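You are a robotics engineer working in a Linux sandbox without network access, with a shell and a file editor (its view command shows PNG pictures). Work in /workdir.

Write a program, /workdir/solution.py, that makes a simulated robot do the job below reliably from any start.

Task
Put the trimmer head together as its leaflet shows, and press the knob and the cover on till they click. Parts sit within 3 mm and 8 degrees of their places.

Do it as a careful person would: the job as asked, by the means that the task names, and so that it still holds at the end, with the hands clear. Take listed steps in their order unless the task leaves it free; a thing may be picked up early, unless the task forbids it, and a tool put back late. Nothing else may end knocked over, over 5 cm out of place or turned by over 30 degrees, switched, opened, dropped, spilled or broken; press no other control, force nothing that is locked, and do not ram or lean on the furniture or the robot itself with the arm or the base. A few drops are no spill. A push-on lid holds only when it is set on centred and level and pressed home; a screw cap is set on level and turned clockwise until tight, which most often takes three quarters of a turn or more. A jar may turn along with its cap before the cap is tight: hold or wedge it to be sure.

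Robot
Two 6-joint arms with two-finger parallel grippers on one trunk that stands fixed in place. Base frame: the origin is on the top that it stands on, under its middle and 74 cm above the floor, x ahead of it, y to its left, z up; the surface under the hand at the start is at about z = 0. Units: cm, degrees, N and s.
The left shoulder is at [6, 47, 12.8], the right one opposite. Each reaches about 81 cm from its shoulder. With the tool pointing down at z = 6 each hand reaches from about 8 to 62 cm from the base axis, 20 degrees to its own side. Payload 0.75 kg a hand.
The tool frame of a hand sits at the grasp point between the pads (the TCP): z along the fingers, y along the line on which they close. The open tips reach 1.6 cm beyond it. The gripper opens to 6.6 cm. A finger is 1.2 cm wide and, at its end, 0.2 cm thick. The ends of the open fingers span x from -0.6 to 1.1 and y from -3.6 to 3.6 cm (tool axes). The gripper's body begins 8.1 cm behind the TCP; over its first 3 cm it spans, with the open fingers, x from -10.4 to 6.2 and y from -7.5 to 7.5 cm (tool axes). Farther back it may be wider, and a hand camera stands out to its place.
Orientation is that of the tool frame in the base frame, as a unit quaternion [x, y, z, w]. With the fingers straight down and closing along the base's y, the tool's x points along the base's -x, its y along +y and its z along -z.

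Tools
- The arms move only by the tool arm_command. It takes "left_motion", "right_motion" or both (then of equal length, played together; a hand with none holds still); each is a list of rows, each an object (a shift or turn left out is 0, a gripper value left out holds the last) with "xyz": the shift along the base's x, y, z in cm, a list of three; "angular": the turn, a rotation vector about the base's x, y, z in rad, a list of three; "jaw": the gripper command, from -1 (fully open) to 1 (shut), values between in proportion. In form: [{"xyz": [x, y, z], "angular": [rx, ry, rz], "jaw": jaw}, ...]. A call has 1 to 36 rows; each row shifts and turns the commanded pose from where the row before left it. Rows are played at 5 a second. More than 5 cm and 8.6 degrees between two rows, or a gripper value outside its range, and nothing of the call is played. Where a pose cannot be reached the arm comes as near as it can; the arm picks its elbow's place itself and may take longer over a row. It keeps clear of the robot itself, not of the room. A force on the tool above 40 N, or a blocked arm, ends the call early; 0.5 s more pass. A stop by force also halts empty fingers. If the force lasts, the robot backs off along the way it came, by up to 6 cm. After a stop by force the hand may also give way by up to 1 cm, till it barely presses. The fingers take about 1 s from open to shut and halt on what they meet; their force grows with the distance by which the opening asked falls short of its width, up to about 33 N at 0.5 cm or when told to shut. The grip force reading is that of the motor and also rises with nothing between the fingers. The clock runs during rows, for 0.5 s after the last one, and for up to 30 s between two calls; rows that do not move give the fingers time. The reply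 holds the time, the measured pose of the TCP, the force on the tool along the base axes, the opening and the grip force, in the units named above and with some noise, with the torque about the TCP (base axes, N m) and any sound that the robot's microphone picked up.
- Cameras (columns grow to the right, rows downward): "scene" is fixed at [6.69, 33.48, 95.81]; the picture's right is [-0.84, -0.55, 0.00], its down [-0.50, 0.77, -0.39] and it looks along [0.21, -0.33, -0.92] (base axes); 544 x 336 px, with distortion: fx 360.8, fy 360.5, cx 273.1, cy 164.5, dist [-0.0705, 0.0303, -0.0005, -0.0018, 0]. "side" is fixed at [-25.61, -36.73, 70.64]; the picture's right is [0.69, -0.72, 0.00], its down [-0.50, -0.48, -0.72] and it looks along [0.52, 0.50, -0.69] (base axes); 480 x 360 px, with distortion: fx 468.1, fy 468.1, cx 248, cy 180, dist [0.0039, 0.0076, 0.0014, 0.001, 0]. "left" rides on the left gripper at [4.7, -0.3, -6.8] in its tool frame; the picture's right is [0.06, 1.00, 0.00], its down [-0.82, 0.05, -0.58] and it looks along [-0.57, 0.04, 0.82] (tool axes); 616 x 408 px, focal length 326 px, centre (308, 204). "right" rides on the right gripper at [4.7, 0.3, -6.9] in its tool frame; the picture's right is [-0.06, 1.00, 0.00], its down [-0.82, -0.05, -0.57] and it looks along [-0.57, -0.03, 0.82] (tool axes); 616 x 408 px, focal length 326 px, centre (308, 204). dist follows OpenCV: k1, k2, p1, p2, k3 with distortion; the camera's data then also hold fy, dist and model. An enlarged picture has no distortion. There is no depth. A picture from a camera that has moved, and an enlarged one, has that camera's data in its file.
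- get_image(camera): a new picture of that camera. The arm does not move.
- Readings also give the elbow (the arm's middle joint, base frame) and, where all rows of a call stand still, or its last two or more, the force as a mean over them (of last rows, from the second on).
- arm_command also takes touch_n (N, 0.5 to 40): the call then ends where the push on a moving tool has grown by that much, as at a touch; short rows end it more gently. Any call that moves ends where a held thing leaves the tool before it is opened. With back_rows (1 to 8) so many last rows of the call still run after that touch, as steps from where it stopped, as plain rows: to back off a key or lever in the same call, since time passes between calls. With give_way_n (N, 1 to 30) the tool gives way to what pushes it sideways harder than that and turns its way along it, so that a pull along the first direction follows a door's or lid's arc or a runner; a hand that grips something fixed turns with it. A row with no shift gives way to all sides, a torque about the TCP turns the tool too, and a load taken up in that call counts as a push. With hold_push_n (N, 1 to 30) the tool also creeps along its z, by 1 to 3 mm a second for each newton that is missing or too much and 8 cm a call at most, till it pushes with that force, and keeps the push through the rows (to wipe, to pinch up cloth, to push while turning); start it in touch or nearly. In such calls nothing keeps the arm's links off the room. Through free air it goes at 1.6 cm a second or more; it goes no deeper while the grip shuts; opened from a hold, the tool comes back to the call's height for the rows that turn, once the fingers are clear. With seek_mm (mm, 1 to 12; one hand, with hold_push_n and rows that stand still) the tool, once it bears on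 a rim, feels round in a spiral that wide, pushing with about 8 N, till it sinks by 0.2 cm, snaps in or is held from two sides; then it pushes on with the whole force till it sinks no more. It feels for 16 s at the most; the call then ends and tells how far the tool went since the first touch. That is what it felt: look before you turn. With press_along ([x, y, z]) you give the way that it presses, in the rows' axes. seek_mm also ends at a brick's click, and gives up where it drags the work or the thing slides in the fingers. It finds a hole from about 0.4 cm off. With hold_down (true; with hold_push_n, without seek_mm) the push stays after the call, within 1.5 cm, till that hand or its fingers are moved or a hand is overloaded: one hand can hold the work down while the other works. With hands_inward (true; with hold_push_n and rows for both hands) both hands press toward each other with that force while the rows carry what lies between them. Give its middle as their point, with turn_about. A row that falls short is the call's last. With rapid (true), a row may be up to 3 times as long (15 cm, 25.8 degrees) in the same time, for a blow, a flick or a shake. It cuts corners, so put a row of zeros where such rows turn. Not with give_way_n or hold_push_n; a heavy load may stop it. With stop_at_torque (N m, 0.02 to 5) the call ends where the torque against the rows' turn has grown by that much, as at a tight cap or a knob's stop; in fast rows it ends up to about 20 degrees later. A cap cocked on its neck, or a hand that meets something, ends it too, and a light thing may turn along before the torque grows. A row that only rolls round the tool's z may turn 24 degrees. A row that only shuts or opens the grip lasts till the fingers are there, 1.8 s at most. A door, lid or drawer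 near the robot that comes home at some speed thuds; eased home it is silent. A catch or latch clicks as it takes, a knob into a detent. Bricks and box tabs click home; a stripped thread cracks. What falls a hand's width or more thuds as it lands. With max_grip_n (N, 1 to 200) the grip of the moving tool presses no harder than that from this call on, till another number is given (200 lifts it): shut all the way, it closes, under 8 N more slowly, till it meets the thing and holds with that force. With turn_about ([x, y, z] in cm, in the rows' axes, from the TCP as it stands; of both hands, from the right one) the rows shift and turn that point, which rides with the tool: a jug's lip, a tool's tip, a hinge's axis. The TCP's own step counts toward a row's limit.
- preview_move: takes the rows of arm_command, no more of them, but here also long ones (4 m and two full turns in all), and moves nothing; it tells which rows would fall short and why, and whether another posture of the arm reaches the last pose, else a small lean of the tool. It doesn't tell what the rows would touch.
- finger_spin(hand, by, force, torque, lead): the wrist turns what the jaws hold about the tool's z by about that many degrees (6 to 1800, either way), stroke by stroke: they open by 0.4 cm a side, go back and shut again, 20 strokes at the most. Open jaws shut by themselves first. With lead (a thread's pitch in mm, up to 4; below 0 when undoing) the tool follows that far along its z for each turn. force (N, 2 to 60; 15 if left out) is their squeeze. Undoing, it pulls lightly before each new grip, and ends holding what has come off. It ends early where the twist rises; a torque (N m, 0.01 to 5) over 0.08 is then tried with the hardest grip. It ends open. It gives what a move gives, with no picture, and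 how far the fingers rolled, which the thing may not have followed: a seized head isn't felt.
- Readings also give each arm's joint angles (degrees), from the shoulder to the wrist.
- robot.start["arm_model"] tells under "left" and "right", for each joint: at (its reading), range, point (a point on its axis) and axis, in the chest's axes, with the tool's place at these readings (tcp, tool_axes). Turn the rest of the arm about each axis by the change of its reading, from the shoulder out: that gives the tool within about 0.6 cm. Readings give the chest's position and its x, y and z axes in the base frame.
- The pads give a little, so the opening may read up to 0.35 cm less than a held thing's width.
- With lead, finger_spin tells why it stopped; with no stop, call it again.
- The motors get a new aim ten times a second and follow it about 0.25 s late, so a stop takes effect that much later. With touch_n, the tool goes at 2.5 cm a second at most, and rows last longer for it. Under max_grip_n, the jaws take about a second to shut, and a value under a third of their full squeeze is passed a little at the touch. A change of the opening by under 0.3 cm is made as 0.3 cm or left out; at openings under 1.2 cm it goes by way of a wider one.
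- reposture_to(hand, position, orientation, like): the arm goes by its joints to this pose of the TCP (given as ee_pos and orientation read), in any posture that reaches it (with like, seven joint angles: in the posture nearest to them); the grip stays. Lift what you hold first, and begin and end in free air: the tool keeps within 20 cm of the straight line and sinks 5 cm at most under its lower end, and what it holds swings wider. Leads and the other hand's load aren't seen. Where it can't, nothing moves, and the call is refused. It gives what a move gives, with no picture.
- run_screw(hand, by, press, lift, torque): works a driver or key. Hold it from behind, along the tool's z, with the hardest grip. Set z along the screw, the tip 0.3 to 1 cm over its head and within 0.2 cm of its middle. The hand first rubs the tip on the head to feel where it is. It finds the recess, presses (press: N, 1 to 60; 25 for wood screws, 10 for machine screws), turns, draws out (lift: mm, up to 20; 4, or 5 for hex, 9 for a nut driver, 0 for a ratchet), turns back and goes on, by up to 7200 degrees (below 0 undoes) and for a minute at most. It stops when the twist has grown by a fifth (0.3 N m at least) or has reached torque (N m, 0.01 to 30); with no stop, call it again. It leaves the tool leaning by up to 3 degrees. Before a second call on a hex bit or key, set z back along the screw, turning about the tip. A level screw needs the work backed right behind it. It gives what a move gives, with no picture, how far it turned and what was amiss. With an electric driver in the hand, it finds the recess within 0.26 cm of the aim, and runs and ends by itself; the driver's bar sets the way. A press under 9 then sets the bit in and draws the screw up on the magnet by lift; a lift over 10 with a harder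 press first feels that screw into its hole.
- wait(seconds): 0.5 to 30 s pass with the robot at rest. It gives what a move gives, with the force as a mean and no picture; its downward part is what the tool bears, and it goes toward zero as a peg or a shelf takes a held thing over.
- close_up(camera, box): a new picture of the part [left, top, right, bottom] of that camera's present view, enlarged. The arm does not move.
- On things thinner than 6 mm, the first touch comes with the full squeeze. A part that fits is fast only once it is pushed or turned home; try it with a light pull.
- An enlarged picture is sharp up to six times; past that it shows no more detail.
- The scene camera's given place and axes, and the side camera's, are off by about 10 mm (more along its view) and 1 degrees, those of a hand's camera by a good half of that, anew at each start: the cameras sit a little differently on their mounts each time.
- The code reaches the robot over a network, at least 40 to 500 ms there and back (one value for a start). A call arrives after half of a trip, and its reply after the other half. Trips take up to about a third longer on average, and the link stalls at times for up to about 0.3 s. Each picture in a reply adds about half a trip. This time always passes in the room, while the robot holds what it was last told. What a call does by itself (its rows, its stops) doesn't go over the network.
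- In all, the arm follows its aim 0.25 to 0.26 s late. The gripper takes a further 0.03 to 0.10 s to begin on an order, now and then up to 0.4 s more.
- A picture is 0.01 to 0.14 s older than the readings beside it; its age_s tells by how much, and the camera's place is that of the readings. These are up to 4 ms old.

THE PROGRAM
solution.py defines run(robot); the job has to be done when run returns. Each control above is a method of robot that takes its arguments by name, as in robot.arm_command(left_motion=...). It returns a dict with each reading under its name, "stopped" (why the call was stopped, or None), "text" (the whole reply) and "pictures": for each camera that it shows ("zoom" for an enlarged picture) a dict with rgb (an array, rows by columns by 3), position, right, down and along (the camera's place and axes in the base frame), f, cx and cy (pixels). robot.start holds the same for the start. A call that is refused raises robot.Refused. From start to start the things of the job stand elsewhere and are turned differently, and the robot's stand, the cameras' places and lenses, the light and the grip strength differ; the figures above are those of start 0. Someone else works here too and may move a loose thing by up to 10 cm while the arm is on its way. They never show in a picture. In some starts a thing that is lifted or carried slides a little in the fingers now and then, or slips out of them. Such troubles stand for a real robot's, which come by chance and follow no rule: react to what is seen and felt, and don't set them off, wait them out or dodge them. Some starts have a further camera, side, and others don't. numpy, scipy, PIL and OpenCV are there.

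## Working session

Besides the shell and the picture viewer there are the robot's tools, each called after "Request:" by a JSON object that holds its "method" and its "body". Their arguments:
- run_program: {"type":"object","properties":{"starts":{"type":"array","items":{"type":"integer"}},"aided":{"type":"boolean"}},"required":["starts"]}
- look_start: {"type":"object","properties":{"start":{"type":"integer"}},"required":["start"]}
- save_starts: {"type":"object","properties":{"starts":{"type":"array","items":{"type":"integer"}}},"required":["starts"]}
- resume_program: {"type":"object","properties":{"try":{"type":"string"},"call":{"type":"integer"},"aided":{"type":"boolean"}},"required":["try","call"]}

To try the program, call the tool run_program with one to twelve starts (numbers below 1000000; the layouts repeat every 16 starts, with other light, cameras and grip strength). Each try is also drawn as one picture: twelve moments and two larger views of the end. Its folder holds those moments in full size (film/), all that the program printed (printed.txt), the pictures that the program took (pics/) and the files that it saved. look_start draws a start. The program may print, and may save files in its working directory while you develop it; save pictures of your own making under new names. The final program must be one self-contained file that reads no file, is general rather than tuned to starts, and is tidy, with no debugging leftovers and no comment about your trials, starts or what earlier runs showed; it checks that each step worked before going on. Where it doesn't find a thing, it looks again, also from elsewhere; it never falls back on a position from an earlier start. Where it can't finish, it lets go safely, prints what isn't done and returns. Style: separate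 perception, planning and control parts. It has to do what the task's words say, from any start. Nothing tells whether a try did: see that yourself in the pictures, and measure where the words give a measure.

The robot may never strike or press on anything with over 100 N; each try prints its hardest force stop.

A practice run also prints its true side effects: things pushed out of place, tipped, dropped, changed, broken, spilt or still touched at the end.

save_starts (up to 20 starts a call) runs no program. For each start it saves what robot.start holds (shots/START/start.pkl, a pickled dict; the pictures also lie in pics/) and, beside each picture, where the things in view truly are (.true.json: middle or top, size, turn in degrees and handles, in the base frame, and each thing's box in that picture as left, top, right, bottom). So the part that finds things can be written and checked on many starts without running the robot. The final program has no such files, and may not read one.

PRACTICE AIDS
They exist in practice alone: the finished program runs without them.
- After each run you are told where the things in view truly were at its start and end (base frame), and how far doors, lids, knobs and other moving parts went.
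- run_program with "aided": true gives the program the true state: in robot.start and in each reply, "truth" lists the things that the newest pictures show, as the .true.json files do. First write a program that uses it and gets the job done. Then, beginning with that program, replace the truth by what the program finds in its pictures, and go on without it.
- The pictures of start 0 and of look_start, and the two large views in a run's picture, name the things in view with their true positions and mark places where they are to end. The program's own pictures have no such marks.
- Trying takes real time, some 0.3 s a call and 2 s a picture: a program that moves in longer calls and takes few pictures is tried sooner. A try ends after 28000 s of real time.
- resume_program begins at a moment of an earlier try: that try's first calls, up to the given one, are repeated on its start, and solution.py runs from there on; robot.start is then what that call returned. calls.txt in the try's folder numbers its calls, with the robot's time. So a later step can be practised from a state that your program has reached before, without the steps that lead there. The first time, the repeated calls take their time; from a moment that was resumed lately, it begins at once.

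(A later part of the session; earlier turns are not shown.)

```bash
cd /workdir && wc -l src/* && cat src/a_geom.py src/b_shape.py src/c_parts.py
```

```text
  107 src/a_geom.py
   81 src/b_shape.py
  221 src/c_parts.py
  227 src/d_fit.py
   68 src/e_chain.py
  100 src/f_survey.py
  191 src/g_sight.py
  263 src/h_bench.py
  179 src/i_arm.py
  235 src/j_scout.py
  221 src/k_job.py
 1893 total
import itertools
import re
from functools import partial

import cv2
import numpy as np
from scipy.spatial.distance import cdist
from scipy.spatial.transform import Rotation

# ----------------------------------------------------------------------------
# Geometry: poses are 4 x 4 matrices, lengths are cm, angles are rad
# ----------------------------------------------------------------------------

DEG = np.pi / 180
UP = np.array([0.0, 0.0, 1.0])


def rot(vector):
    return cv2.Rodrigues(np.asarray(vector, float).reshape(3, 1))[0]


def rotvec(matrix):
    return Rotation.from_matrix(matrix).as_rotvec()


def pose(place=(0, 0, 0), turn=None):
    out = np.eye(4)
    out[:3, 3] = place
    if turn is not None:
        out[:3, :3] = turn
    return out


def upright(x, y, z=0.0, yaw=0.0):
    return pose((x, y, z), rot(UP * yaw))


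def raised(a, height):
    return pose(UP * height) @ a


def inv(a):
    return pose(-a[:3, :3].T @ a[:3, 3], a[:3, :3].T)


def apply(a, points):
    return np.asarray(points, float) @ a[:3, :3].T + a[:3, 3]


def twist(six):
    return pose(six[:3], rot(six[3:]))


def untwist(a):
    return np.r_[a[:3, 3], rotvec(a[:3, :3])]


def yaw_of(a):
    return np.arctan2(a[1, 0] - a[0, 1], a[0, 0] + a[1, 1])


def tilt_of(a):
    return np.arccos(np.clip(a[2, 2], -1, 1))


def lean_of(tool):
    return np.pi - tilt_of(tool)


def wrap(angle, period=2 * np.pi):
    return (angle + period / 2) % period - period / 2


def norm(vector):
    return float(np.linalg.norm(vector))


def unit(vector):
    vector = np.asarray(vector, float)
    return vector / np.maximum(np.linalg.norm(vector, axis=-1, keepdims=True), 1e-12)


def polar(radius, angle):
    return np.stack([radius * np.cos(angle), radius * np.sin(angle)], -1)


def lifted(points, z):
    points = np.asarray(points, float)
    return np.column_stack([points, np.broadcast_to(z, len(points))])


def squared_up(matrix):
    u, _, v = np.linalg.svd(matrix)
    return u @ v


def gap(a, b):
    """The shift and the turn, in the outer frame's axes, that take pose a to pose b."""
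    return np.r_[b[:3, 3] - a[:3, 3], rotvec(b[:3, :3] @ a[:3, :3].T)]


def adjoint(a):
    """Carries a twist from a pose's own frame to the outer one."""
    out = np.zeros((6, 6))
    out[:3, :3] = out[3:, 3:] = a[:3, :3]
    out[:3, 3:] = np.cross(a[:3, 3], a[:3, :3].T).T
    return out


class Shape:
    """A solid as a camera sees it: creases, round flanks, and faces that hide things."""

    def __init__(self):
        self.creases = np.zeros((0, 2, 3))
        self.flanks, self.wires = [], []
        self.faces = np.zeros((0, 3, 3))

    def line(self, points, closed=False):
        points = np.asarray(points, float)
        if closed:
            points = np.vstack([points, points[:1]])
        self.creases = np.vstack([self.creases, np.stack([points[:-1], points[1:]], 1)])

    def strip(self, a, b, closed=False):
        a, b = np.asarray(a, float), np.asarray(b, float)
        if closed:
            a, b = np.vstack([a, a[:1]]), np.vstack([b, b[:1]])
        self.faces = np.vstack([self.faces, np.stack([a[:-1], a[1:], b[1:]], 1),
                                np.stack([a[:-1], b[1:], b[:-1]], 1)])

    def prism(self, foot, top, lines=True, corners=None):
        """A convex solid between two outlines."""
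        foot, top = np.asarray(foot, float), np.asarray(top, float)
        self.strip(foot, top, closed=True)
        for outline in (foot, top):
            self.strip(outline[1:], outline[[0] * (len(outline) - 1)])
            if lines:
                self.line(outline, closed=True)
        if lines:
            for k in range(len(foot)) if corners is None else corners:
                self.line([foot[k], top[k]])

    def box(self, low, high, lines=True):
        outline = [(low[0], low[1]), (high[0], low[1]), (high[0], high[1]), (low[0], high[1])]
        self.prism(lifted(outline, low[2]), lifted(outline, high[2]), lines)

    def ring(self, radius, z):
        self.line(lifted(polar(radius, np.arange(72) * 5 * DEG), z), closed=True)

    def turned(self, profile, rings, flanks=()):
        """A solid of revolution from (radius, z) points; rings and flanks index into them."""
        around = np.arange(36) * 10 * DEG
        circles = [lifted(polar(r, around), z) for r, z in profile]
        for a, b in zip(circles, circles[1:]):
            self.strip(a, b, closed=True)
        for k in rings:
            self.ring(*profile[k])
        self.flanks += [(*profile[k], *profile[k + 1]) for k in flanks]

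    def wire(self, points, radius):
        """A round wire that runs about level."""
        self.wires.append((points, radius))
        across = unit(np.cross(np.gradient(points, axis=0), UP))
        lines = [points + 0.9 * radius * way for way in (across, UP, -across, -UP, across)]
        for a, b in zip(lines, lines[1:]):
            self.strip(a, b)

    def add(self, other, place):
        """Takes in another shape; one with round flanks must share this one's axis."""
        self.creases = np.vstack([self.creases, apply(place, other.creases)])
        self.faces = np.vstack([self.faces, apply(place, other.faces)])
        self.wires += [(apply(place, points), radius) for points, radius in other.wires]
        self.flanks += [(r0, z0 + place[2, 3], r1, z1 + place[2, 3]) for r0, z0, r1, z1 in other.flanks]

    def segments(self, eye):
        """The creases and the outlines of the round faces, for an eye in the shape's frame."""
        out = [self.creases]
        for points, radius in self.wires:
            across = radius * unit(np.cross(np.gradient(points, axis=0), points - eye))
            out += [np.stack([line[:-1], line[1:]], 1) for line in (points + across, points - across)]
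        away, bearing = np.hypot(eye[0], eye[1]), np.arctan2(eye[1], eye[0])
        for r0, z0, r1, z1 in self.flanks:
            ratio = (r0 + (r1 - r0) * (eye[2] - z0) / (z1 - z0)) / max(away, 1e-6)
            spread = np.arccos(np.clip(ratio, -1, 1))
            for angle in (bearing + spread, bearing - spread):
                foot = np.r_[polar(r0, angle), z0]
                out.append([[foot, np.r_[polar(r1, angle), z1] if abs(ratio) < 1 else foot]])
        return np.concatenate(out)


def housing_shape():
    """The x axis runs through the eyelet slots; the notches for the cover lie on the y axis."""
    shape, rim, floor = Shape(), 3.8, 0.4
    for mirror in [(1, 1), (1, -1), (-1, 1), (-1, -1)]:
        walls, slots, notches = [], [], []
        for radius, flat, corner, foot in [(5.2, 5.05, 1.24, 0), (4.8, 4.65, 1.19, floor)]:
            notch = np.arccos(1.06 / radius)
            arc = polar(radius, np.linspace(np.arctan2(corner, flat), notch, 14))
            walls.append(np.vstack([(flat, 0.74), arc]) * mirror)
            slots.append(np.array([(flat, 0), (flat, 0.74)]) * mirror)
            notches.append(polar(radius, np.linspace(np.pi / 2, notch, 4)) * mirror)
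            for outline, top in [(walls[-1], rim), (slots[-1], 2.0), (notches[-1], 2.9)]:
                shape.strip(lifted(outline, top), lifted(outline, foot))
                shape.line(lifted(outline, foot))
        for (outer, inner), top in [(walls, rim), (slots, 2.0), (notches, 2.9)]:
            shape.line(lifted(np.vstack([outer, inner[::-1]]), top), closed=top == rim)
            shape.strip(lifted(outer, top), lifted(inner, top))
            if top < rim:
                cheek = lifted([outer[-1], inner[-1]], top), lifted([outer[-1], inner[-1]], rim)
                shape.strip(*cheek)
                for edge in zip(*cheek):
                    shape.line(edge)
    shape.turned([(0, floor), (4.85, floor)], [])
    shape.flanks.append((5.2, 0, 5.2, 2.9))
    post = polar(0.855, np.arange(6) * 60 * DEG)
    shape.prism(lifted(post, floor), lifted(post, 1.38), lines=False)
    shape.line(lifted(post, 1.38), closed=True)
    shape.turned([(0.74, 1.38), (0.6, 1.56), (0, 1.56)], [1])
    return shape


def eyelet_shape():
    """Two flanges with a web between them; the line's hole runs along x."""
    shape = Shape()
    for x0, x1, half, corner in [(-0.24, 0.24, 0.705, 0.05), (0.24, 0.487, 1.0, 0.18), (-0.24, -0.487, 1.0, 0.18)]:
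        centres = np.array([(1, 1), (-1, 1), (-1, -1), (1, -1)]) * (half - corner, 0.9 - corner) + (0, 0.9)
        outline = np.vstack([polar(corner, (k + np.linspace(0, 1, 4)) * np.pi / 2) + c for k, c in enumerate(centres)])
        shape.prism(*(np.roll(lifted(outline, x), 1, axis=1) for x in (x0, x1)), corners=[])
        shape.wires += [(np.array([(x0, y, z), (x1, y, z)]), corner) for y, z in centres]
    for x in (-0.488, 0.488):
        shape.line(np.roll(lifted(polar(0.315, np.arange(24) * 15 * DEG) + (0, 0.9), x), 1, axis=1), closed=True)
    x, y, _ = shape.creases.mean(1).T
    flush = (np.abs(x) < 0.3) & (np.abs(y) < 0.1)
    shape.creases = shape.creases[~flush]
    return shape


def turned_shape(profile, rings, flanks):
    shape = Shape()
    shape.turned(profile, rings, flanks)
    return shape


def cover_shape():
    """The y axis runs through the two tabs and the pads that mark them."""
    shape = turned_shape([(2.305, 1.1), (4.9, 1.1), (4.9, 0.8), (5.2, 0.8), (5.2, 1.28), (2.7, 1.28), (2.7, 2.58),
                          (2.305, 2.58), (2.305, 1.1)], [0, 3, 4, 5, 6, 7], [3, 5])
    arc = np.linspace(-0.193, 0.193, 5) + np.pi / 2
    for side in (1, -1):
        shape.line(lifted(np.array([(0.67, 5.1), (0.67, 4.27), (-0.67, 4.27), (-0.67, 5.1)]) * side, 1.32))
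        tab = np.vstack([polar(5.2, arc), polar(4.84, arc[::-1])]) * side
        shape.prism(lifted(tab, 0), lifted(tab, 0.8), lines=False)
        shape.line(lifted(tab, 0), closed=True)
        for k in (0, 4, 5, 9):
            shape.line([[*tab[k], 0], [*tab[k], 0.8]])
    return shape


def spring_shape():
    shape, turns = Shape(), np.arange(73) / 12
    heights = np.interp(turns, [0, 0.917, 5.083, 6], [0.122, 0.305, 2.295, 2.478])
    shape.wire(lifted(polar(0.896, turns * 2 * np.pi), heights), 0.101)
    return shape


def hub_shape():
    return turned_shape([(0, 0), (1.3, 0), (1.3, 2.18), (1.14, 2.18), (1.054, 2.11), (1.054, 1.41), (0, 1.41)],
                        [1, 2, 3, 4, 5], [1])


def spool_shape():
    return turned_shape([(0, 3), (1.364, 3), (1.364, 0.16), (1.51, 0), (4.15, 0), (4.15, 0.32), (3.8, 0.32), (3.8, 2.3),
                         (4.15, 2.3), (4.15, 2.61), (1.7, 2.61), (1.7, 4.17), (1.55, 4.32), (0, 4.32)],
                        [2, 3, 4, 5, 8, 9, 10, 11, 12], [4, 8, 10])


def knob_shape():
    return turned_shape([(0, 1.7), (1.75, 1.7), (1.75, 0), (2.6, 0), (2.6, 0.19), (2.2, 0.19), (2.2, 2.3), (2.046, 2.62),
                         (1.2, 2.76), (0, 2.8)], [3, 4, 5, 7], [3, 5, 6])


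def finger_shape(opening):
    """Both fingers, in the tool's frame."""
    shape = Shape()
    for side in (1, -1):
        def point(x, up, out=0.0):
            return x, side * (0.506 * opening - 0.027 + 0.099 * up + out), 1.6 - up

        def section(up, half, thick):
            return np.array([point(half, up), point(-half, up), point(-half, up, thick), point(half, up, thick)])

        tip, knuckle = section(0, 0.507, 0.163), section(4, 1.62, 1.6)
        shape.prism(tip, knuckle, lines=False)
        shape.line(tip, closed=True)
        for k in (0, 1, 3):
            shape.line([tip[k], knuckle[k]])
        shape.line([point(0.63, 3.98, -0.002), point(0, 1.78, -0.002), point(-1.11, 5.78, -0.002)])
        sections = [knuckle, section(4.9, 1.9, 2.05), section(5.5, 2.8, 2.3), section(7.5, 2.9, 2.2)]
        for a, b in zip(sections, sections[1:]):
            shape.prism(a, b, lines=False)
    slant = pose((0.36, 0, 1.6), rot([0, 4.4 * DEG, 0])) @ pose((0, 0, -1.6))
    shape.faces, shape.creases = apply(slant, shape.faces), apply(slant, shape.creases)
    return shape


def hand_hull(opening):
    """Points all over the hand's outside, in the tool's frame."""
    sections = [(0, 0.51, 0.16), (0.7, 0.7, 0.41), (1.4, 0.9, 0.67), (2.2, 1.12, 0.95), (3, 1.35, 1.24), (4, 1.62, 1.6),
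                (5.5, 2.8, 2.3), (7.5, 2.9, 2.2)]
    points = [(0.36 - 0.077 * up + along * half, side * (opening / 2 + 0.1 * up + out), 1.6 - up)
              for up, half, thick in sections for along in (-1, 0, 1) for side in (1, -1) for out in (0, thick)]
    for xs, ys, zs in [((-3.5, 0, 3.5), (-7.7, -4, 0, 4, 7.7), (-7.8, -12)), ((-10.6, -7), (-2.7, 2.7), (-9, -14)),
                       ((4, 6.4), (-1.4, 1.4), (-6, -9)), ((-4.5, 4.5), (-4.5, 4.5), (-17, -23))]:
        points += itertools.product(xs, ys, zs)
    return np.array(points)


TIP = np.array([0.33, 0, 1.6])
WIDEST = 6.6


class Grasp:
    """A way to hold a part: its pose in the tool's frame, its width between the pads, and how ill it suits."""

    def __init__(self, tips, width, yaw, lean, play, cost):
        turn = rot(UP * yaw) @ rot([0, lean, 0]) @ np.diag([-1.0, 1, -1])
        self.hold = inv(pose(np.add(tips, 0.4 * abs(np.sin(lean)) * UP) - turn @ TIP, turn))
        self.width, self.opening, self.cost = width, min(width + 2 * play, WIDEST), cost


def grasps(tips, width, yaws=(0,), most=50, play=1.0, cost=0.0):
    """Grasps that lean by up to so many degrees about the line on which the fingers close."""
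    return [Grasp(tips, width, yaw * DEG, lean * DEG, play, cost) for yaw in yaws for lean in range(-most, most + 1, 10)]


def spins(count):
    return [upright(0, 0, 0, 2 * np.pi * k / count) for k in range(count)]


class Kind:
    """A kind of part.

    bulk: rings (inner radius, outer radius, foot, top) that enclose it
    alike: the poses in which it is the same as in its own
    period: the turn about its axis after which it looks the same; None for any
    seats: its poses in the housing's frame
    entry: how far above its seat it first meets the other parts
    turns: the turns about its axis, in degrees, to try while it is held up on the way in
    lean: by how many degrees the tool may lean while it is fitted
    """

    def __init__(self, name, shape, colour, bulk, alike, holds, period=None, seats=(), entry=0.0, turns=(0, 0),
                 lean=20, flips=False, clicks=False):
        self.name, self.shape, self.colour, self.bulk = name, shape, colour, np.array(bulk, float)
        self.grasps, self.period, self.seats, self.entry = holds, period, seats, entry
        self.turns, self.lean, self.clicks = np.radians(turns), lean * DEG, clicks
        self.radius, self.height = self.bulk[:, 1].max(), self.bulk[:, 3].max()
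        self.middle = UP * self.height / 2
        flip = pose(UP * self.height, rot([np.pi, 0, 0]))
        self.alike = alike + [flip @ other for other in alike] * flips
        self.hull = np.vstack([lifted(polar(radius, np.arange(16) * np.pi / 8), z)
                               for _, radius, foot, top in bulk for z in (foot, top)] + [np.zeros(3)])

    def resting(self, at, turn=np.eye(3)):
        """Its pose on the bench, turned like this and with its middle over a point."""
        return pose(np.r_[at[:2] - (turn @ self.middle)[:2], -self.lowest(pose(turn=turn))], turn)

    def lowest(self, place):
        return place[2, 3] + (self.shape.faces @ place[2, :3]).min()

    def highest(self, place):
        return place[2, 3] + (self.shape.faces @ place[2, :3]).max()

    def standing(self, at):
        """Guesses at its pose when upright; large parts need but one, since their round edges fit in any turn."""
        yaws = np.arange(12) * self.period / 12 if self.period and self.radius < 3 else [0.0]
        return [upright(at[0], at[1], 0, yaw) for yaw in yaws]

    def toppled(self, at):
        """Guesses at its pose when it has fallen over."""
        side = rot([0, np.pi / 2, 0])
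        if self is EYELET:
            turns = [(side, 12, np.pi), (rot([np.pi / 2, 0, 0]), 12, np.pi)]
        elif self is SPRING:
            turns = [(side @ spin[:3, :3], 12, np.pi) for spin in spins(3)]
        else:
            turns = [(side @ side, 1, 0), (side, 24, 2 * np.pi)] if self.radius < 3 else []
        return [self.resting(at, rot(UP * span * k / count) @ turn) for turn, count, span in turns for k in range(count)]


HOUSING = Kind("housing", housing_shape(), "black", [(4.65, 5.2, 0, 3.8), (0, 5.2, 0, 0.4), (0, 0.86, 0, 1.56)], spins(2),
               sum((grasps([*polar(5.0, at * DEG), 2.1], 0.4, [at + 90, at - 90], 30, 0.7) for at in (30, 58, 122, 150)), []),
               np.pi)
EYELET = Kind("eyelet", eyelet_shape(), "metal", [(0, 1.0, 0, 1.8)], spins(2),
              grasps(0.6 * UP, 0.975, [90]) + grasps(0.6 * UP, 2.0) + grasps(0.6 * UP, 1.15, [72, 108], cost=12), np.pi,
              [upright(4.85, 0, 2.0), upright(-4.85, 0, 2.0)], 1.8, lean=30, flips=True)
HUB = Kind("hub", hub_shape(), "metal", [(0, 1.3, 0, 2.2)], spins(24), grasps(0.8 * UP, 2.6, play=0.8),
           None, [upright(0, 0, 0.4)], 1.16, range(-32, 33, 4))
SPRING = Kind("spring", spring_shape(), "metal", [(0, 1.0, 0, 2.6)], spins(24), grasps(1.2 * UP, 2.0, play=0.8),
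              2 * np.pi, [upright(0, 0, 1.81)], 0.77, flips=True)
SPOOL = Kind("spool", spool_shape(), "white", [(0, 4.15, 0, 2.6), (0, 1.7, 0, 4.3)], spins(24), grasps(2.95 * UP, 3.4, most=40),
             None, [upright(0, 0, 0.95)], 3.46, (0, 6, -6, 6, -6))
KNOB = Kind("knob", knob_shape(), "orange", [(0, 2.6, 0, 0.2), (0, 2.2, 0, 2.8)], spins(24), grasps(0.9 * UP, 4.4),
            None, [upright(0, 0, 3.56)], 1.75, clicks=True)
COVER = Kind("cover", cover_shape(), "blue", [(0, 5.2, 0, 1.3), (0, 2.7, 0, 2.6)], spins(2),
             grasps(1.6 * UP, 5.4, range(0, 180, 30), 40), np.pi, [upright(0, 0, 3.0)], 2.3,
             (0, 1.5, -1.5, 3, -3), clicks=True)
LEAFLET_HALF_WIDTH, LEAFLET_HEIGHT, LEAFLET_SLOPE = 21.0, 26.5, 0.506
STEPS = [(kind, seat) for kind in (EYELET, HUB, SPRING, SPOOL, KNOB, COVER) for seat in kind.seats]
```

```bash
cd /workdir && cat src/d_fit.py src/e_chain.py
```

```text
class Picture:
    """A camera picture with its projection and its gradients."""

    PAD = 160

    def __init__(self, data):
        self.rgb = data["rgb"]
        self.focal = np.array([data["f"], data.get("fy", data["f"])], float)
        self.centre = np.array([data["cx"], data["cy"]], float) - 0.5
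        self.dist = np.asarray(data["dist"], float) if "dist" in data else None
        self.size = np.array(self.rgb.shape[1::-1])
        self.told = pose(data["position"], squared_up(np.column_stack([data["right"], data["down"], data["along"]])))
        self._tone, self._bins, self._maps = None, None, {}

    def project(self, points):
        """Pixels of points given in the camera's frame."""
        points = np.asarray(points, float)
        flat = points[..., :2] / np.maximum(points[..., 2:], 0.1)
        if self.dist is not None:
            r2 = np.minimum((flat ** 2).sum(-1, keepdims=True), 1.5)
            flat = flat * (1 + self.dist[0] * r2 + self.dist[1] * r2 ** 2)
        return flat * self.focal + self.centre

    def rays(self, pixels):
        flat = (np.asarray(pixels, float) - self.centre) / self.focal
        if self.dist is not None:
            bent = flat
            for _ in range(6):
                r2 = (flat ** 2).sum(-1, keepdims=True)
                flat = bent / (1 + self.dist[0] * r2 + self.dist[1] * r2 ** 2)
        return np.concatenate([flat, np.ones_like(flat[..., :1])], -1)

    def inside(self, pixels, margin=0):
        return ((pixels >= margin) & (pixels <= self.size - 1 - margin)).all(-1)

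    @property
    def tone(self):
        """Brightness and two colour differences, on a scale that favours the dark."""
        if self._tone is None:
            root = np.sqrt(self.rgb.astype(np.float32) + 6) * 16
            mix = np.float32([[0.3, 0.5, 0.2], [0.5, 0, -0.5], [-0.25, 0.5, -0.25]])
            self._tone = cv2.GaussianBlur(cv2.transform(root, mix), (0, 0), 0.8)
        return self._tone

    def colours(self, pixels, image=None):
        pixels = np.asarray(pixels, np.float32)
        shape = pixels.shape[:-1]
        pixels = pixels.reshape(len(pixels), -1, 2)
        image = self.tone if image is None else image
        out = cv2.remap(image, pixels, None, cv2.INTER_LINEAR, borderMode=cv2.BORDER_REPLICATE)
        return out.reshape(*shape, -1)

    @property
    def bins(self):
        """The strength of sharp edges in each of eight directions."""
        if self._bins is None:
            smooth = cv2.GaussianBlur(self.tone, (0, 0), 0.9)
            sharp = smooth - cv2.GaussianBlur(self.tone, (0, 0), 4.0)
            gx, gy = (cv2.Sobel(sharp, cv2.CV_32F, *d, scale=0.125) for d in ((1, 0), (0, 1)))
            xx, yy, xy = (gx * gx).sum(2), (gy * gy).sum(2), (gx * gy).sum(2)
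            strength = np.hypot(xx - yy, 2 * xy)
            strength /= strength + max(0.5, 8 * float(np.median(strength)))
            angle = np.arctan2(2 * xy, xx - yy) / 2
            self._bins = [strength * np.cos(angle - k * np.pi / 8) ** 8 for k in range(8)]
        return self._bins

    def edge_maps(self, blur):
        """The edges of each direction, widened by `blur` pixels and padded."""
        if blur not in self._maps:
            disc = cv2.getStructuringElement(cv2.MORPH_ELLIPSE, (2 * blur + 1,) * 2)
            self._maps[blur] = [np.pad(cv2.GaussianBlur(cv2.dilate(b, disc), (0, 0), 0.5 + blur / 2), self.PAD)
                                for b in self.bins]
        return self._maps[blur]


def hidden(points, faces, slack=0.06):
    """Which points lie behind a face; all are given in the camera's frame."""
    faces = faces[(faces[:, :, 2] > 0.5).all(1)]
    if not len(faces) or not len(points):
        return np.zeros(len(points), bool)
    sides = np.cross(faces, np.roll(faces, -1, 1))
    volume = np.einsum("ij,ij->i", sides[:, 0], faces[:, 2])
    keep = np.abs(volume) > 1e-7
    sides = (sides[keep] / volume[keep, None, None]).astype(np.float32)
    a, b, c = (points.astype(np.float32) @ sides[:, k].T for k in range(3))
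    nearer = a + b + c > (1 + slack / points[:, 2:]).astype(np.float32)
    return ((a >= 0) & (b >= 0) & (c >= 0) & nearer).any(1)


class Outline:
    """Points on the edges of a shape that a picture should show, with the shape at `place`."""

    def __init__(self, picture, shape, place, screens=None, spacing=5.0):
        segments = shape.segments(inv(place)[:3, 3])
        ends = apply(place, segments)
        pixels = picture.project(ends)
        length = np.linalg.norm(pixels[:, 1] - pixels[:, 0], axis=1)
        length = np.minimum(length, 3000) * (ends[:, :, 2] > 1).all(1)
        run = np.r_[0, np.cumsum(length)]
        at = np.arange(spacing / 2, run[-1], spacing)
        index = np.searchsorted(run, at, "right") - 1
        share = ((at - run[index]) / length[index])[:, None]
        points = segments[index, 0] * (1 - share) + segments[index, 1] * share
        along = unit(pixels[index, 1] - pixels[index, 0])
        normals = along[:, ::-1] * (1, -1)
        seen = apply(place, points)
        keep = np.flatnonzero(picture.inside(picture.project(seen), 3))
        keep = keep[~hidden(seen[keep], apply(place, shape.faces))]
        if screens is not None and len(screens):
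            step = np.column_stack([normals[keep], np.zeros(len(keep))])
            step *= 4 * seen[keep, 2:] / picture.focal[0]
            both = hidden(np.vstack([seen[keep] + step, seen[keep] - step]), screens, 0.1)
            keep = keep[~both.reshape(2, -1).any(0)]
        self.picture, self.index, self.share = picture, index[keep], share[keep]
        self.points, self.normals = points[keep], normals[keep]
        self.pixels = picture.project(seen[keep])

    def __len__(self):
        return len(self.points)

    @property
    def weights(self):
        """Each point's share of the outline; edges that fall on one line in the picture count once."""
        apart = cdist(self.pixels, self.pixels, "sqeuclidean").astype(np.float32)
        weights = 1 / np.exp(-apart / 24).sum(1)
        return weights / weights.sum()

    def search(self, reach):
        """Finds the edges of the picture that cross each normal within `reach` pixels."""
        steps = np.arange(-int(reach) - 4, int(reach) + 5)
        line = self.pixels[:, None] + steps[:, None] * self.normals[:, None]
        along = (self.normals[:, ::-1] * (1, -1))[:, None]
        profile = sum(self.picture.colours(line + k * along) for k in (-3, -1.5, 0, 1.5, 3)) / 5
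        slope = np.linalg.norm(profile[:, 2:] - profile[:, :-2], axis=2) / 2
        before, here, after = slope[:, 2:-4], slope[:, 3:-3], slope[:, 4:-2]
        peak = (here > before) & (here >= after)
        bend = np.minimum(before - 2 * here + after, -1e-6)
        self.offsets = steps[4:-4] + np.clip((before - after) / (2 * bend), -0.5, 0.5)
        sharp = np.maximum(here - np.minimum(slope[:, :-6], slope[:, 6:]), 0) ** 2
        self.strengths = peak * sharp / (sharp + 2.0) * (1 + np.log1p(here / 4))

    def misses(self, place, sigma):
        """Each point's way to its edge in pixels, and how much to trust that."""
        moved = self.picture.project(apply(place, self.points)) - self.pixels
        gaps = self.offsets - (moved * self.normals).sum(1, keepdims=True)
        weights = self.strengths * np.exp(-0.5 * (gaps / sigma) ** 2)
        total = weights.sum(1)
        return (weights * gaps).sum(1) / (total + 1e-9), total / (total + 0.35)

    def jacobian(self, place):
        """The points' motion along their normals for a twist in the shape's frame."""
        seen = apply(place, self.points)
        pull = self.normals * self.picture.focal / seen[:, 2:]
        pull = np.column_stack([pull, -(pull * seen[:, :2]).sum(1) / seen[:, 2]]) @ place[:3, :3]
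        return np.column_stack([pull, np.cross(self.points, pull)])

    def best_shift(self, reach, blur):
        """The shift in the picture at which the most edges match, and their share."""
        reach = int(min(reach, Picture.PAD))
        maps = self.picture.edge_maps(blur)
        which = np.round(np.arctan2(self.normals[:, 1], self.normals[:, 0]) * 8 / np.pi)
        total = np.zeros((2 * reach + 1,) * 2, np.float32)
        corners = np.round(self.pixels).astype(int) + Picture.PAD - reach
        for (u, v), k, weight in zip(corners, which.astype(int) % 8, self.weights):
            total += weight * maps[k][v:v + 2 * reach + 1, u:u + 2 * reach + 1]
        v, u = np.unravel_index(total.argmax(), total.shape)
        return np.array([u, v]) - reach, total[v, u]


def slid(picture, place, shift, pivot):
    """The pose that shows the same view of a shape, `shift` pixels farther in the picture."""
    a = unit(apply(place, pivot))
    b = unit(picture.rays(picture.project(apply(place, pivot)) + shift))
    return pose(turn=rot(np.cross(a, b))) @ place


class Fit:
    """A shape's pose in a camera's frame, with the share of its edges that the pictures bear out."""

    def __init__(self, place, share, count, information):
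        self.place, self.share, self.count, self.information = place, share, count, information
        self.found = self.picture = self.kind = None

    @property
    def evidence(self):
        """By how many edge points the picture speaks for the fit."""
        return (self.share - 0.5) * self.count


def fit_edges(picture, shape, place, prior, stiffness, screens=None):
    """Moves a shape onto the edges of a picture, while a spring of this stiffness draws it to `prior`."""
    information = stiffness
    for sigma in (5, 3, 2, 1.2):
        outline = Outline(picture, shape, place, screens)
        if len(outline) < 8:
            return Fit(place, 0.0, 0, stiffness)
        outline.search(3 * sigma + 2)
        for _ in range(8):
            miss, trust = outline.misses(place, sigma)
            jacobian = outline.jacobian(place)
            weighted = jacobian.T * (trust / (2.0 + sigma ** 2))
            information = stiffness + weighted @ jacobian
            pull = stiffness @ untwist(inv(place) @ prior) + weighted @ miss
            place = place @ twist(1.3 * np.linalg.solve(information, pull))
    return Fit(place, float(outline.misses(place, 1.2)[1] @ outline.weights), len(outline), information)


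def search(picture, shape, guesses, reach, screens=None, blur=3):
    """Slides each guessed pose to where it matches best within `reach` pixels: (score, pose, guess), the best first."""
    found = []
    for guess in guesses:
        outline = Outline(picture, shape, guess, screens, spacing=7)
        if len(outline) >= 8:
            shift, score = outline.best_shift(reach, blur)
            found.append((score, slid(picture, guess, shift, outline.points.mean(0)), guess))
    return sorted(found, key=lambda entry: -entry[0])


def spun(picture, shape, place, screens):
    """The pose, turned about its own axis to where its edges match best."""
    def match(turned):
        return Outline(picture, shape, turned, screens, spacing=4).best_shift(0, 2)[1]

    place = max((place @ spin for spin in spins(72)[:36]), key=match)
    return max((place @ spin @ upright(0, 0, 0, k * DEG) for spin in spins(2) for k in range(-5, 6)), key=match)


class Chain:
    """One arm's six joints, as the robot describes them."""

    USED = [0, 1, 3, 4, 5, 6]

    def __init__(self, start, side):
        model = start["arm_model"][side]
        chest = pose(start["chest position"], np.transpose(start["chest axes"]))
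        self.points = apply(chest, np.array(model["point"])[self.USED])
        self.axes = unit(np.array(model["axis"])[self.USED] @ chest[:3, :3].T)
        self.tool = chest @ pose(model["tcp"], squared_up(np.transpose(model["tool_axes"])))
        self.limits = np.radians(model["range"])[self.USED]
        self.tool, self.points, self.axes = self.forward(-np.radians(model["at"])[self.USED])
        self.shoulder, self.wrist = self.points[1], apply(inv(self.tool), self.points[4])

    def forward(self, angles):
        """The tool's pose, and a point and the direction of each joint's axis."""
        link, points, axes = np.eye(4), np.zeros((6, 3)), np.zeros((6, 3))
        for k, (point, axis) in enumerate(zip(self.points, self.axes)):
            points[k], axes[k] = apply(link, point), link[:3, :3] @ axis
            turn = rot(axis * angles[k])
            link = link @ pose(point - turn @ point, turn)
        return link @ self.tool, points, axes

    def at(self, angles):
        return self.forward(angles)[0]

    def jacobian(self, angles, point=(0, 0, 0)):
        """Shift of a point of the tool, and the tool's turn, for each joint."""
        tool, points, axes = self.forward(angles)
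        return np.vstack([np.cross(axes, apply(tool, point) - points).T, axes.T])

    def solve(self, target):
        """The joint angles for a pose, with the elbow up, or None beyond the arm's length."""
        def turn_between(a, b, axis):
            return np.arctan2(np.cross(a, b) @ axis, a @ b - (a @ axis) * (b @ axis))

        goal = apply(target, self.wrist) - self.shoulder
        upper, lower = self.points[2] - self.shoulder, self.points[4] - self.points[2]
        bend = (goal @ goal - upper @ upper - lower @ lower) / (2 * norm(upper) * norm(lower))
        if abs(bend) >= 1:
            return None
        waist = turn_between(np.cross(self.axes[1], UP), goal, self.axes[0])
        elbow = np.arccos(bend) - turn_between(upper, lower, self.axes[2])
        link = rot(self.axes[0] * waist)
        stretch = upper + rot(self.axes[2] * elbow) @ lower
        shoulder = turn_between(stretch, goal @ link, self.axes[1])
        link = link @ rot(self.axes[1] * (shoulder + elbow))
        rest = link.T @ target[:3, :3] @ self.tool[:3, :3].T
        roll, across, spin = self.axes[3:]
        pitch = np.arccos(np.clip(spin @ rest @ spin, -1, 1))
        forearm = turn_between(rot(across * pitch) @ spin, rest @ spin, roll)
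        rest = (rot(roll * forearm) @ rot(across * pitch)).T @ rest
        angles = np.array([waist, shoulder, elbow, forearm, pitch, turn_between(across, rest @ across, spin)])
        return angles + np.linalg.lstsq(self.jacobian(angles), gap(self.at(angles), target), rcond=1e-3)[0]

    def agree(self, angles, tool):
        """The joint angles that agree best with rounded angles and a rounded pose of the tool."""
        weights = 1 / np.r_[[0.012] * 3, [0.06 * DEG] * 3, [0.05 * DEG] * 6]
        system = np.vstack([self.jacobian(angles), np.eye(6)]) * weights[:, None]
        miss = np.r_[gap(self.at(angles), tool), np.zeros(6)] * weights
        return angles + np.linalg.lstsq(system, miss, rcond=None)[0]

    def read(self, reply, side):
        turn = Rotation.from_quat(reply[side + "_orientation"]).as_matrix()
        return self.agree(np.radians(reply[side + "_joint angles"])[self.USED], pose(reply[side + "_ee_pos"], turn))
```

```bash
cd /workdir && cat src/f_survey.py src/g_sight.py
```

```text
class Stay:
    """The housing, for as long as it rests in one place."""

    SPREAD = np.array([3, 3, 0.01, 0.001, 0.001, 1])

    def __init__(self, place):
        self.place = place

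    @property
    def level(self):
        return upright(*self.place[:2, 3], 0, yaw_of(self.place))


class Calibration:
    """How one arm and its camera differ from what the readings tell."""

    SPREAD = np.r_[np.radians([1.5, 0.7, 0.7, 3, 3, 3]), [0.25] * 3, [0.4 * DEG] * 3, [0.5] * 3, [0.5 * DEG] * 3]

    def __init__(self, chain, mount):
        self.chain, self.given_mount = chain, mount
        self.set(np.zeros(18))

    def set(self, values):
        self.values, self.zeros = values, values[:6]
        foot = pose(self.chain.shoulder)
        self.stand = foot @ twist(values[6:12]) @ inv(foot)
        self.mount = self.given_mount @ twist(values[12:])

    def tool(self, angles):
        return self.stand @ self.chain.at(angles + self.zeros)

    def angles(self, tool):
        """The readings at which the tool truly has a pose, or None."""
        angles = self.chain.solve(inv(self.stand) @ tool)
        return None if angles is None else angles - self.zeros

    def eye(self, angles):
        """The camera's pose, and its twist in the base frame for each calibration value."""
        tool, points, axes = self.chain.forward(angles + self.zeros)
        eye = self.stand @ tool @ self.mount
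        joints = adjoint(self.stand) @ np.vstack([np.cross(points, axes).T, axes.T])
        return eye, np.hstack([joints, adjoint(pose(self.chain.shoulder)), adjoint(eye)])


class Survey:
    """Adjusts the arms' calibrations and the parts' poses to all that the hand cameras have seen."""

    FLOOR = np.diag(np.r_[[0.03] * 3, [0.003] * 3] ** 2)

    def __init__(self, calibrations):
        self.calibrations, self.sightings = calibrations, []

    def add(self, calibration, angles, fit, stay=None):
        """Takes in a sighting of a resting part or, with no stay, of the hand's own fingers."""
        weight = np.linalg.inv(np.linalg.inv(fit.information) + self.FLOOR * (1 if stay else 3))
        self.sightings.append((calibration, angles, fit.place, weight, stay))
        self.adjust()

    def merge(self, old, new):
        """Takes two stays to be one, if the part can't have been moved between them; tells whether it did."""
        flip = min(HOUSING.alike, key=lambda alike: norm(gap(old.place @ alike, new.place)[3:]))
        apart = gap(old.place @ flip, new.place)
        if norm(apart[:3]) > 3 or norm(apart[3:]) > 10 * DEG:
            return False
        turn = adjoint(flip)
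        self.sightings = [(calibration, angles, seen @ flip, turn.T @ weight @ turn, new) if stay is old else
                          (calibration, angles, seen, weight, stay)
                          for calibration, angles, seen, weight, stay in self.sightings]
        self.adjust(8)
        return True

    def adjust(self, rounds=3):
        stays = list(dict.fromkeys(s[4] for s in self.sightings if s[4]))
        first = 18 * len(self.calibrations)
        slots = {c: np.arange(18) + 18 * k for k, c in enumerate(self.calibrations)}
        slots.update({s: np.arange(6) + first + 6 * k for k, s in enumerate(stays)})
        for _ in range(rounds):
            priors = [(-c.values, c.SPREAD) for c in self.calibrations]
            priors += [(untwist(inv(s.place) @ s.level), s.SPREAD) for s in stays]
            misses, spreads = map(np.concatenate, zip(*priors))
            stiffness, pull = np.diag(spreads ** -2.0), misses * spreads ** -2.0
            for calibration, angles, seen, weight, stay in self.sightings:
                if stay:
                    eye, motion = calibration.eye(angles)
                    miss = untwist(inv(stay.place) @ eye @ seen)
                    jacobian = np.hstack([-adjoint(inv(stay.place)) @ motion, np.eye(6)])
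                    index = np.r_[slots[calibration], slots[stay]]
                else:
                    miss = untwist(calibration.mount @ seen)
                    jacobian, index = -adjoint(calibration.mount), slots[calibration][12:]
                weighted = jacobian.T @ weight / (1 + miss @ weight @ miss / 40)
                stiffness[np.ix_(index, index)] += weighted @ jacobian
                pull[index] += weighted @ miss
            step = np.linalg.solve(stiffness, pull)
            for calibration in self.calibrations:
                calibration.set(calibration.values + step[slots[calibration]])
            for stay in stays:
                stay.place = stay.place @ twist(step[slots[stay]])


# How far a part may be from a guess, along and about the base's axes (the tool's, if it is held)
RESTING = (2, 2, 0.04, 0.002, 0.002, 0.2)
TRACKED = (2, 2, 0.04, 0.002, 0.002, 0.03)
PROPPED = (2, 2, 0.6, 0.15, 0.15, 0.2)
UNKNOWN = (3, 3, 3, 0.1, 0.1, 0.1)
HELD = (0.4, 0.04, 0.4, 0.03, 0.2, 0.05)
SEATED = (0.15, 0.15, 0.15, 0.05, 0.05, 0.2)

# The share of a part's edges that must show where it is expected, and where it is newly found; the least number of points
SURE, CERTAIN, ENOUGH = 0.58, 0.67, 70


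class Sight:
    """What a hand's camera shows while the arm rests."""

    def __init__(self, arm):
        self.robot, self.side, self.calibration = arm.robot, arm.side, arm.calibration
        self.wide = Picture(self.robot.get_image(camera=self.side)["pictures"][self.side])
        self.angles = arm.chain.agree(arm.angles, self.wide.told @ inv(self.calibration.given_mount))
        self.fingers = finger_shape(arm.opening)

    @property
    def tool(self):
        return self.calibration.tool(self.angles)

    @property
    def eye(self):
        return self.tool @ self.calibration.mount

    def screens(self, others=()):
        """The faces that may hide things: the fingers, and other parts given as (kind, pose)."""
        faces = [apply(inv(self.calibration.mount), self.fingers.faces)]
        return np.vstack(faces + [apply(inv(self.eye) @ place, kind.shape.faces) for kind, place in others])

    def shows(self, points):
        seen = apply(inv(self.eye), points)
        return self.wide.inside(self.wide.project(seen), 4) & (seen[:, 2] > 1) & ~hidden(seen, self.screens())

    def close_up(self, point, radius):
        """An enlarged picture of a ball, or the wide one if that shows it as well."""
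        centre = apply(inv(self.eye), point)
        half = radius * self.wide.focal[0] * norm(centre) / max(centre[2], 1) ** 2
        share = max(2 * half / self.wide.size[1], 1 / 6)
        if share > 0.85:
            return self.wide
        size = self.wide.size * share
        corner = np.clip(self.wide.project(centre) - size / 2, 0, self.wide.size - size)
        box = [int(round(value)) for value in (*corner, *(corner + size))]
        return Picture(self.robot.close_up(camera=self.side, box=box)["pictures"]["zoom"])

    def fit_fingers(self):
        told = inv(self.calibration.given_mount)
        shifts = itertools.product((-0.8, 0, 0.8), (-0.5, 0, 0.5), (-0.9, -0.3, 0.3, 0.9))
        found = search(self.wide, self.fingers, [told @ pose(shift) for shift in shifts], 14)
        stiffness = np.diag([1.0] * 3 + [2500] * 3)
        return max((fit_edges(self.wide, self.fingers, place, told, stiffness) for _, place, _ in found[:6]),
                   key=lambda fit: fit.share)

    def find(self, kind, guesses, doubt, spread, others=(), shape=None, picture=None, any_turn=False):
        """Looks for a part within `doubt` cm of guessed poses, and gives the best fit with its pose in the base frame."""
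        shape, middle = shape or kind.shape, apply(guesses[0], kind.middle)
        picture = picture or self.close_up(middle, np.hypot(kind.radius, kind.height / 2) + doubt)
        eye, screens = self.eye, self.screens(others)
        axes = (self.tool if spread is HELD else np.eye(4))[:3, :3].T @ eye[:3, :3]

        def fitted(place, prior):
            turn = np.kron(np.eye(2), axes @ prior[:3, :3])
            stiffness = turn.T @ np.diag(np.power(spread, -2.0)) @ turn
            stiffness[5, 5] += 0 if kind.period else 1e6
            return fit_edges(picture, shape, place, prior, stiffness, screens)

        guesses = [inv(eye) @ guess for guess in guesses]
        reach = doubt * picture.focal[0] / norm(middle - eye[:3, 3]) + 4
        fits = [fitted(place, guess) for _, place, guess in search(picture, shape, guesses, reach, screens)[:3]]
        fit = max(fits, key=lambda fit: fit.share, default=Fit(guesses[0], 0.0, 0, np.eye(6)))
        if any_turn and kind.period and kind.radius > 3 and fit.share > 0.3:
            place = spun(picture, shape, fit.place, screens)
            fit = fitted(place, place)
        fit.found, fit.picture, fit.kind = eye @ fit.place, picture, kind
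        return fit

    def identify(self, point, kinds, others, shapes, thorough, floor=0.0):
        """The fit of the part that stands about a point, or None; if thorough, it may also be propped or toppled."""
        def fits(guesses, spread, heights=(0,), among=kinds):
            found = [self.find(kind, [raised(guess, floor + z) for z in heights for guess in guesses(kind, point)],
                               1.5, spread, others, shapes.get(kind), picture, True)
                     for kind in among if guesses(kind, point)]
            return [fit for fit in found if fit.count >= ENOUGH and -0.3 < fit.kind.lowest(fit.found) - floor < 1.8]

        def best(options):
            return max(options, key=lambda fit: fit.evidence, default=None)

        picture = self.close_up(point, max(kind.radius for kind in kinds) + 2.0)
        fit = best(fit for fit in fits(Kind.standing, RESTING) if fit.share > CERTAIN)
        if fit is None or fit.share < 0.72:
            odd = fits(Kind.standing, PROPPED, (0.4, 1.2), [kind for kind in kinds if thorough or kind.radius > 2])
            odd += fits(Kind.toppled, RESTING) if thorough else []
            other = best(fit for fit in odd if fit.share > CERTAIN + 0.02)
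            if fit is None or other and other.evidence > 1.3 * fit.evidence:
                return other
        return fit

    def chart(self):
        return Chart(self.wide, self.eye, self.screens())


class Chart:
    """The colours of a picture, set against that of the bench's wood."""

    CELL = 0.25
    CELLS = np.moveaxis(np.indices((320, 456)), 0, -1) * CELL + (-8, -57)
    PATCHES = {"black": (1.9, 4.5, 6.5, 0.45), "white": (2.4, 3.5, 5.0, 0.45), "blue": (1.3, 4.5, 7.0, 0.4),
               "orange": (1.5, 2.0, 4.0, 0.45), "metal": (1.2, 0.9, 2.2, 0.15)}

    def __init__(self, picture, eye, screens=()):
        self.picture, self.eye = picture, eye
        red, light, blue = cv2.split(np.log(cv2.GaussianBlur(picture.rgb.astype(np.float32), (0, 0), 0.6) + 8))
        red, cool = red - light, blue - red
        wood = (cool < -0.4) & (light > 4.2)
        if wood.any():
            red, light, cool = (layer - np.median(layer[wood]) for layer in (red, light, cool))
        grey = np.clip((cool - 0.12) / 0.3, 0, 1)
        masks = {"black": grey * (light < -0.55) * (cool < 0.85), "white": grey * (light > 0.05) * (cool < 0.85),
                 "blue": cool > 0.85, "orange": red > 0.25, "metal": grey, "light": light}
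        covered = np.zeros(light.shape, np.uint8)
        for face in screens:
            cv2.fillConvexPoly(covered, np.int32(picture.project(face).clip(-5000, 5000)), 1)
        covered = cv2.dilate(covered, np.ones((9, 9), np.uint8)) > 0
        self.masks = {colour: np.where(covered, np.nan, mask).astype(np.float32) for colour, mask in masks.items()}

    def sample(self, colour, points):
        """A mask's values at points of the room; NaN where the picture doesn't show them."""
        seen = apply(inv(self.eye), points)
        pixels = self.picture.project(seen)
        shown = self.picture.inside(pixels) & (seen[..., 2] > 0.6 * np.linalg.norm(seen, axis=-1))
        return np.where(shown, self.picture.colours(pixels, self.masks[colour])[..., 0], np.nan)

    def plan(self, colour, height):
        points = np.dstack([self.CELLS, np.full(self.CELLS.shape[:2], height)])
        return points, np.nan_to_num(self.sample(colour, points)).astype(np.float32)

    def patches(self, colour):
        """The middles of patches that have a part's colour and about its size, the clearest first."""
        height, radius, limit, least = self.PATCHES[colour]
        points, plan = self.plan(colour, height)
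        plan = cv2.morphologyEx(plan, cv2.MORPH_TOPHAT, np.ones((2 * int(limit / self.CELL) + 1,) * 2, np.uint8))
        disc = cv2.getStructuringElement(cv2.MORPH_ELLIPSE, (2 * int(radius / self.CELL) + 1,) * 2)
        ring = np.pad(np.zeros_like(disc), 10, constant_values=1)
        plan = cv2.filter2D(plan, -1, np.pad(disc, 10) / disc.sum() - ring / ring.sum())
        plan, found = cv2.GaussianBlur(plan, (0, 0), 1.5), []
        while plan.max() > least:
            found.append(points[np.unravel_index(plan.argmax(), plan.shape)])
            plan[np.linalg.norm(points - found[-1], axis=2) < 2 * radius + 0.5] = 0
        return found

    def bumps(self):
        """The points of the top that are not plain wood."""
        points, plan = self.plan("light", 0.5)
        usual = cv2.medianBlur(np.uint8(np.clip(plan * 40 + 128, 0, 255)), 51) / 40 - 3.2
        contrast = cv2.GaussianBlur(np.abs(cv2.GaussianBlur(plan, (0, 0), 1.5) - usual), (0, 0), 3)
        return points[::4, ::4][contrast[::4, ::4] > 0.12][:, :2]


def find_leaflet(charts):
    """The pose of the leaflet's foot, with x to its back: where a white sheet stands out best. None if none does."""
    half, top = LEAFLET_HALF_WIDTH, LEAFLET_HEIGHT
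    across, up = np.linspace(1 - half, half - 1, 14), np.linspace(1, top - 1, 9)

    def rim(out):
        flat = [(y, z) for y in across for z in (-out, top + out)] + [(y, z) for y in (-half - out, half + out) for z in up]
        return np.array([(LEAFLET_SLOPE * z if z > 0 else z, y, max(z, 0)) for y, z in flat])

    def scores(places, depths):
        cos, sin = np.cos(places[:, 2:]), np.sin(places[:, 2:])
        total = 0.0
        for depth, sign in itertools.product(depths, (-1, 1)):
            x, y, z = rim(sign * depth).T
            points = np.dstack([places[:, :1] + cos * x - sin * y, places[:, 1:2] + sin * x + cos * y, z + 0 * cos])
            for chart in charts:
                white = chart.sample("white", points)
                total = total + np.nansum(white + chart.sample("metal", points) - 1 if sign < 0 else -white, axis=1)
        return total / (len(depths) * len(rim(0)))

    places = np.array(list(itertools.product(range(30, 72, 3), range(-45, 46, 3), np.arange(-48, 49, 8) * DEG)))
    for step, depths in ((1.0, (2.5, 5)), (0.3, (1, 3)), (0, (0.4, 1, 2.5))):
        values = scores(places, depths)
        best = places[values.argmax()]
        places = best + step * np.array(list(itertools.product(range(-4, 5), repeat=3))) * (1, 1, 2 * DEG)
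    return upright(best[0], best[1], 0, best[2]) if values.max() > 0.15 else None
```

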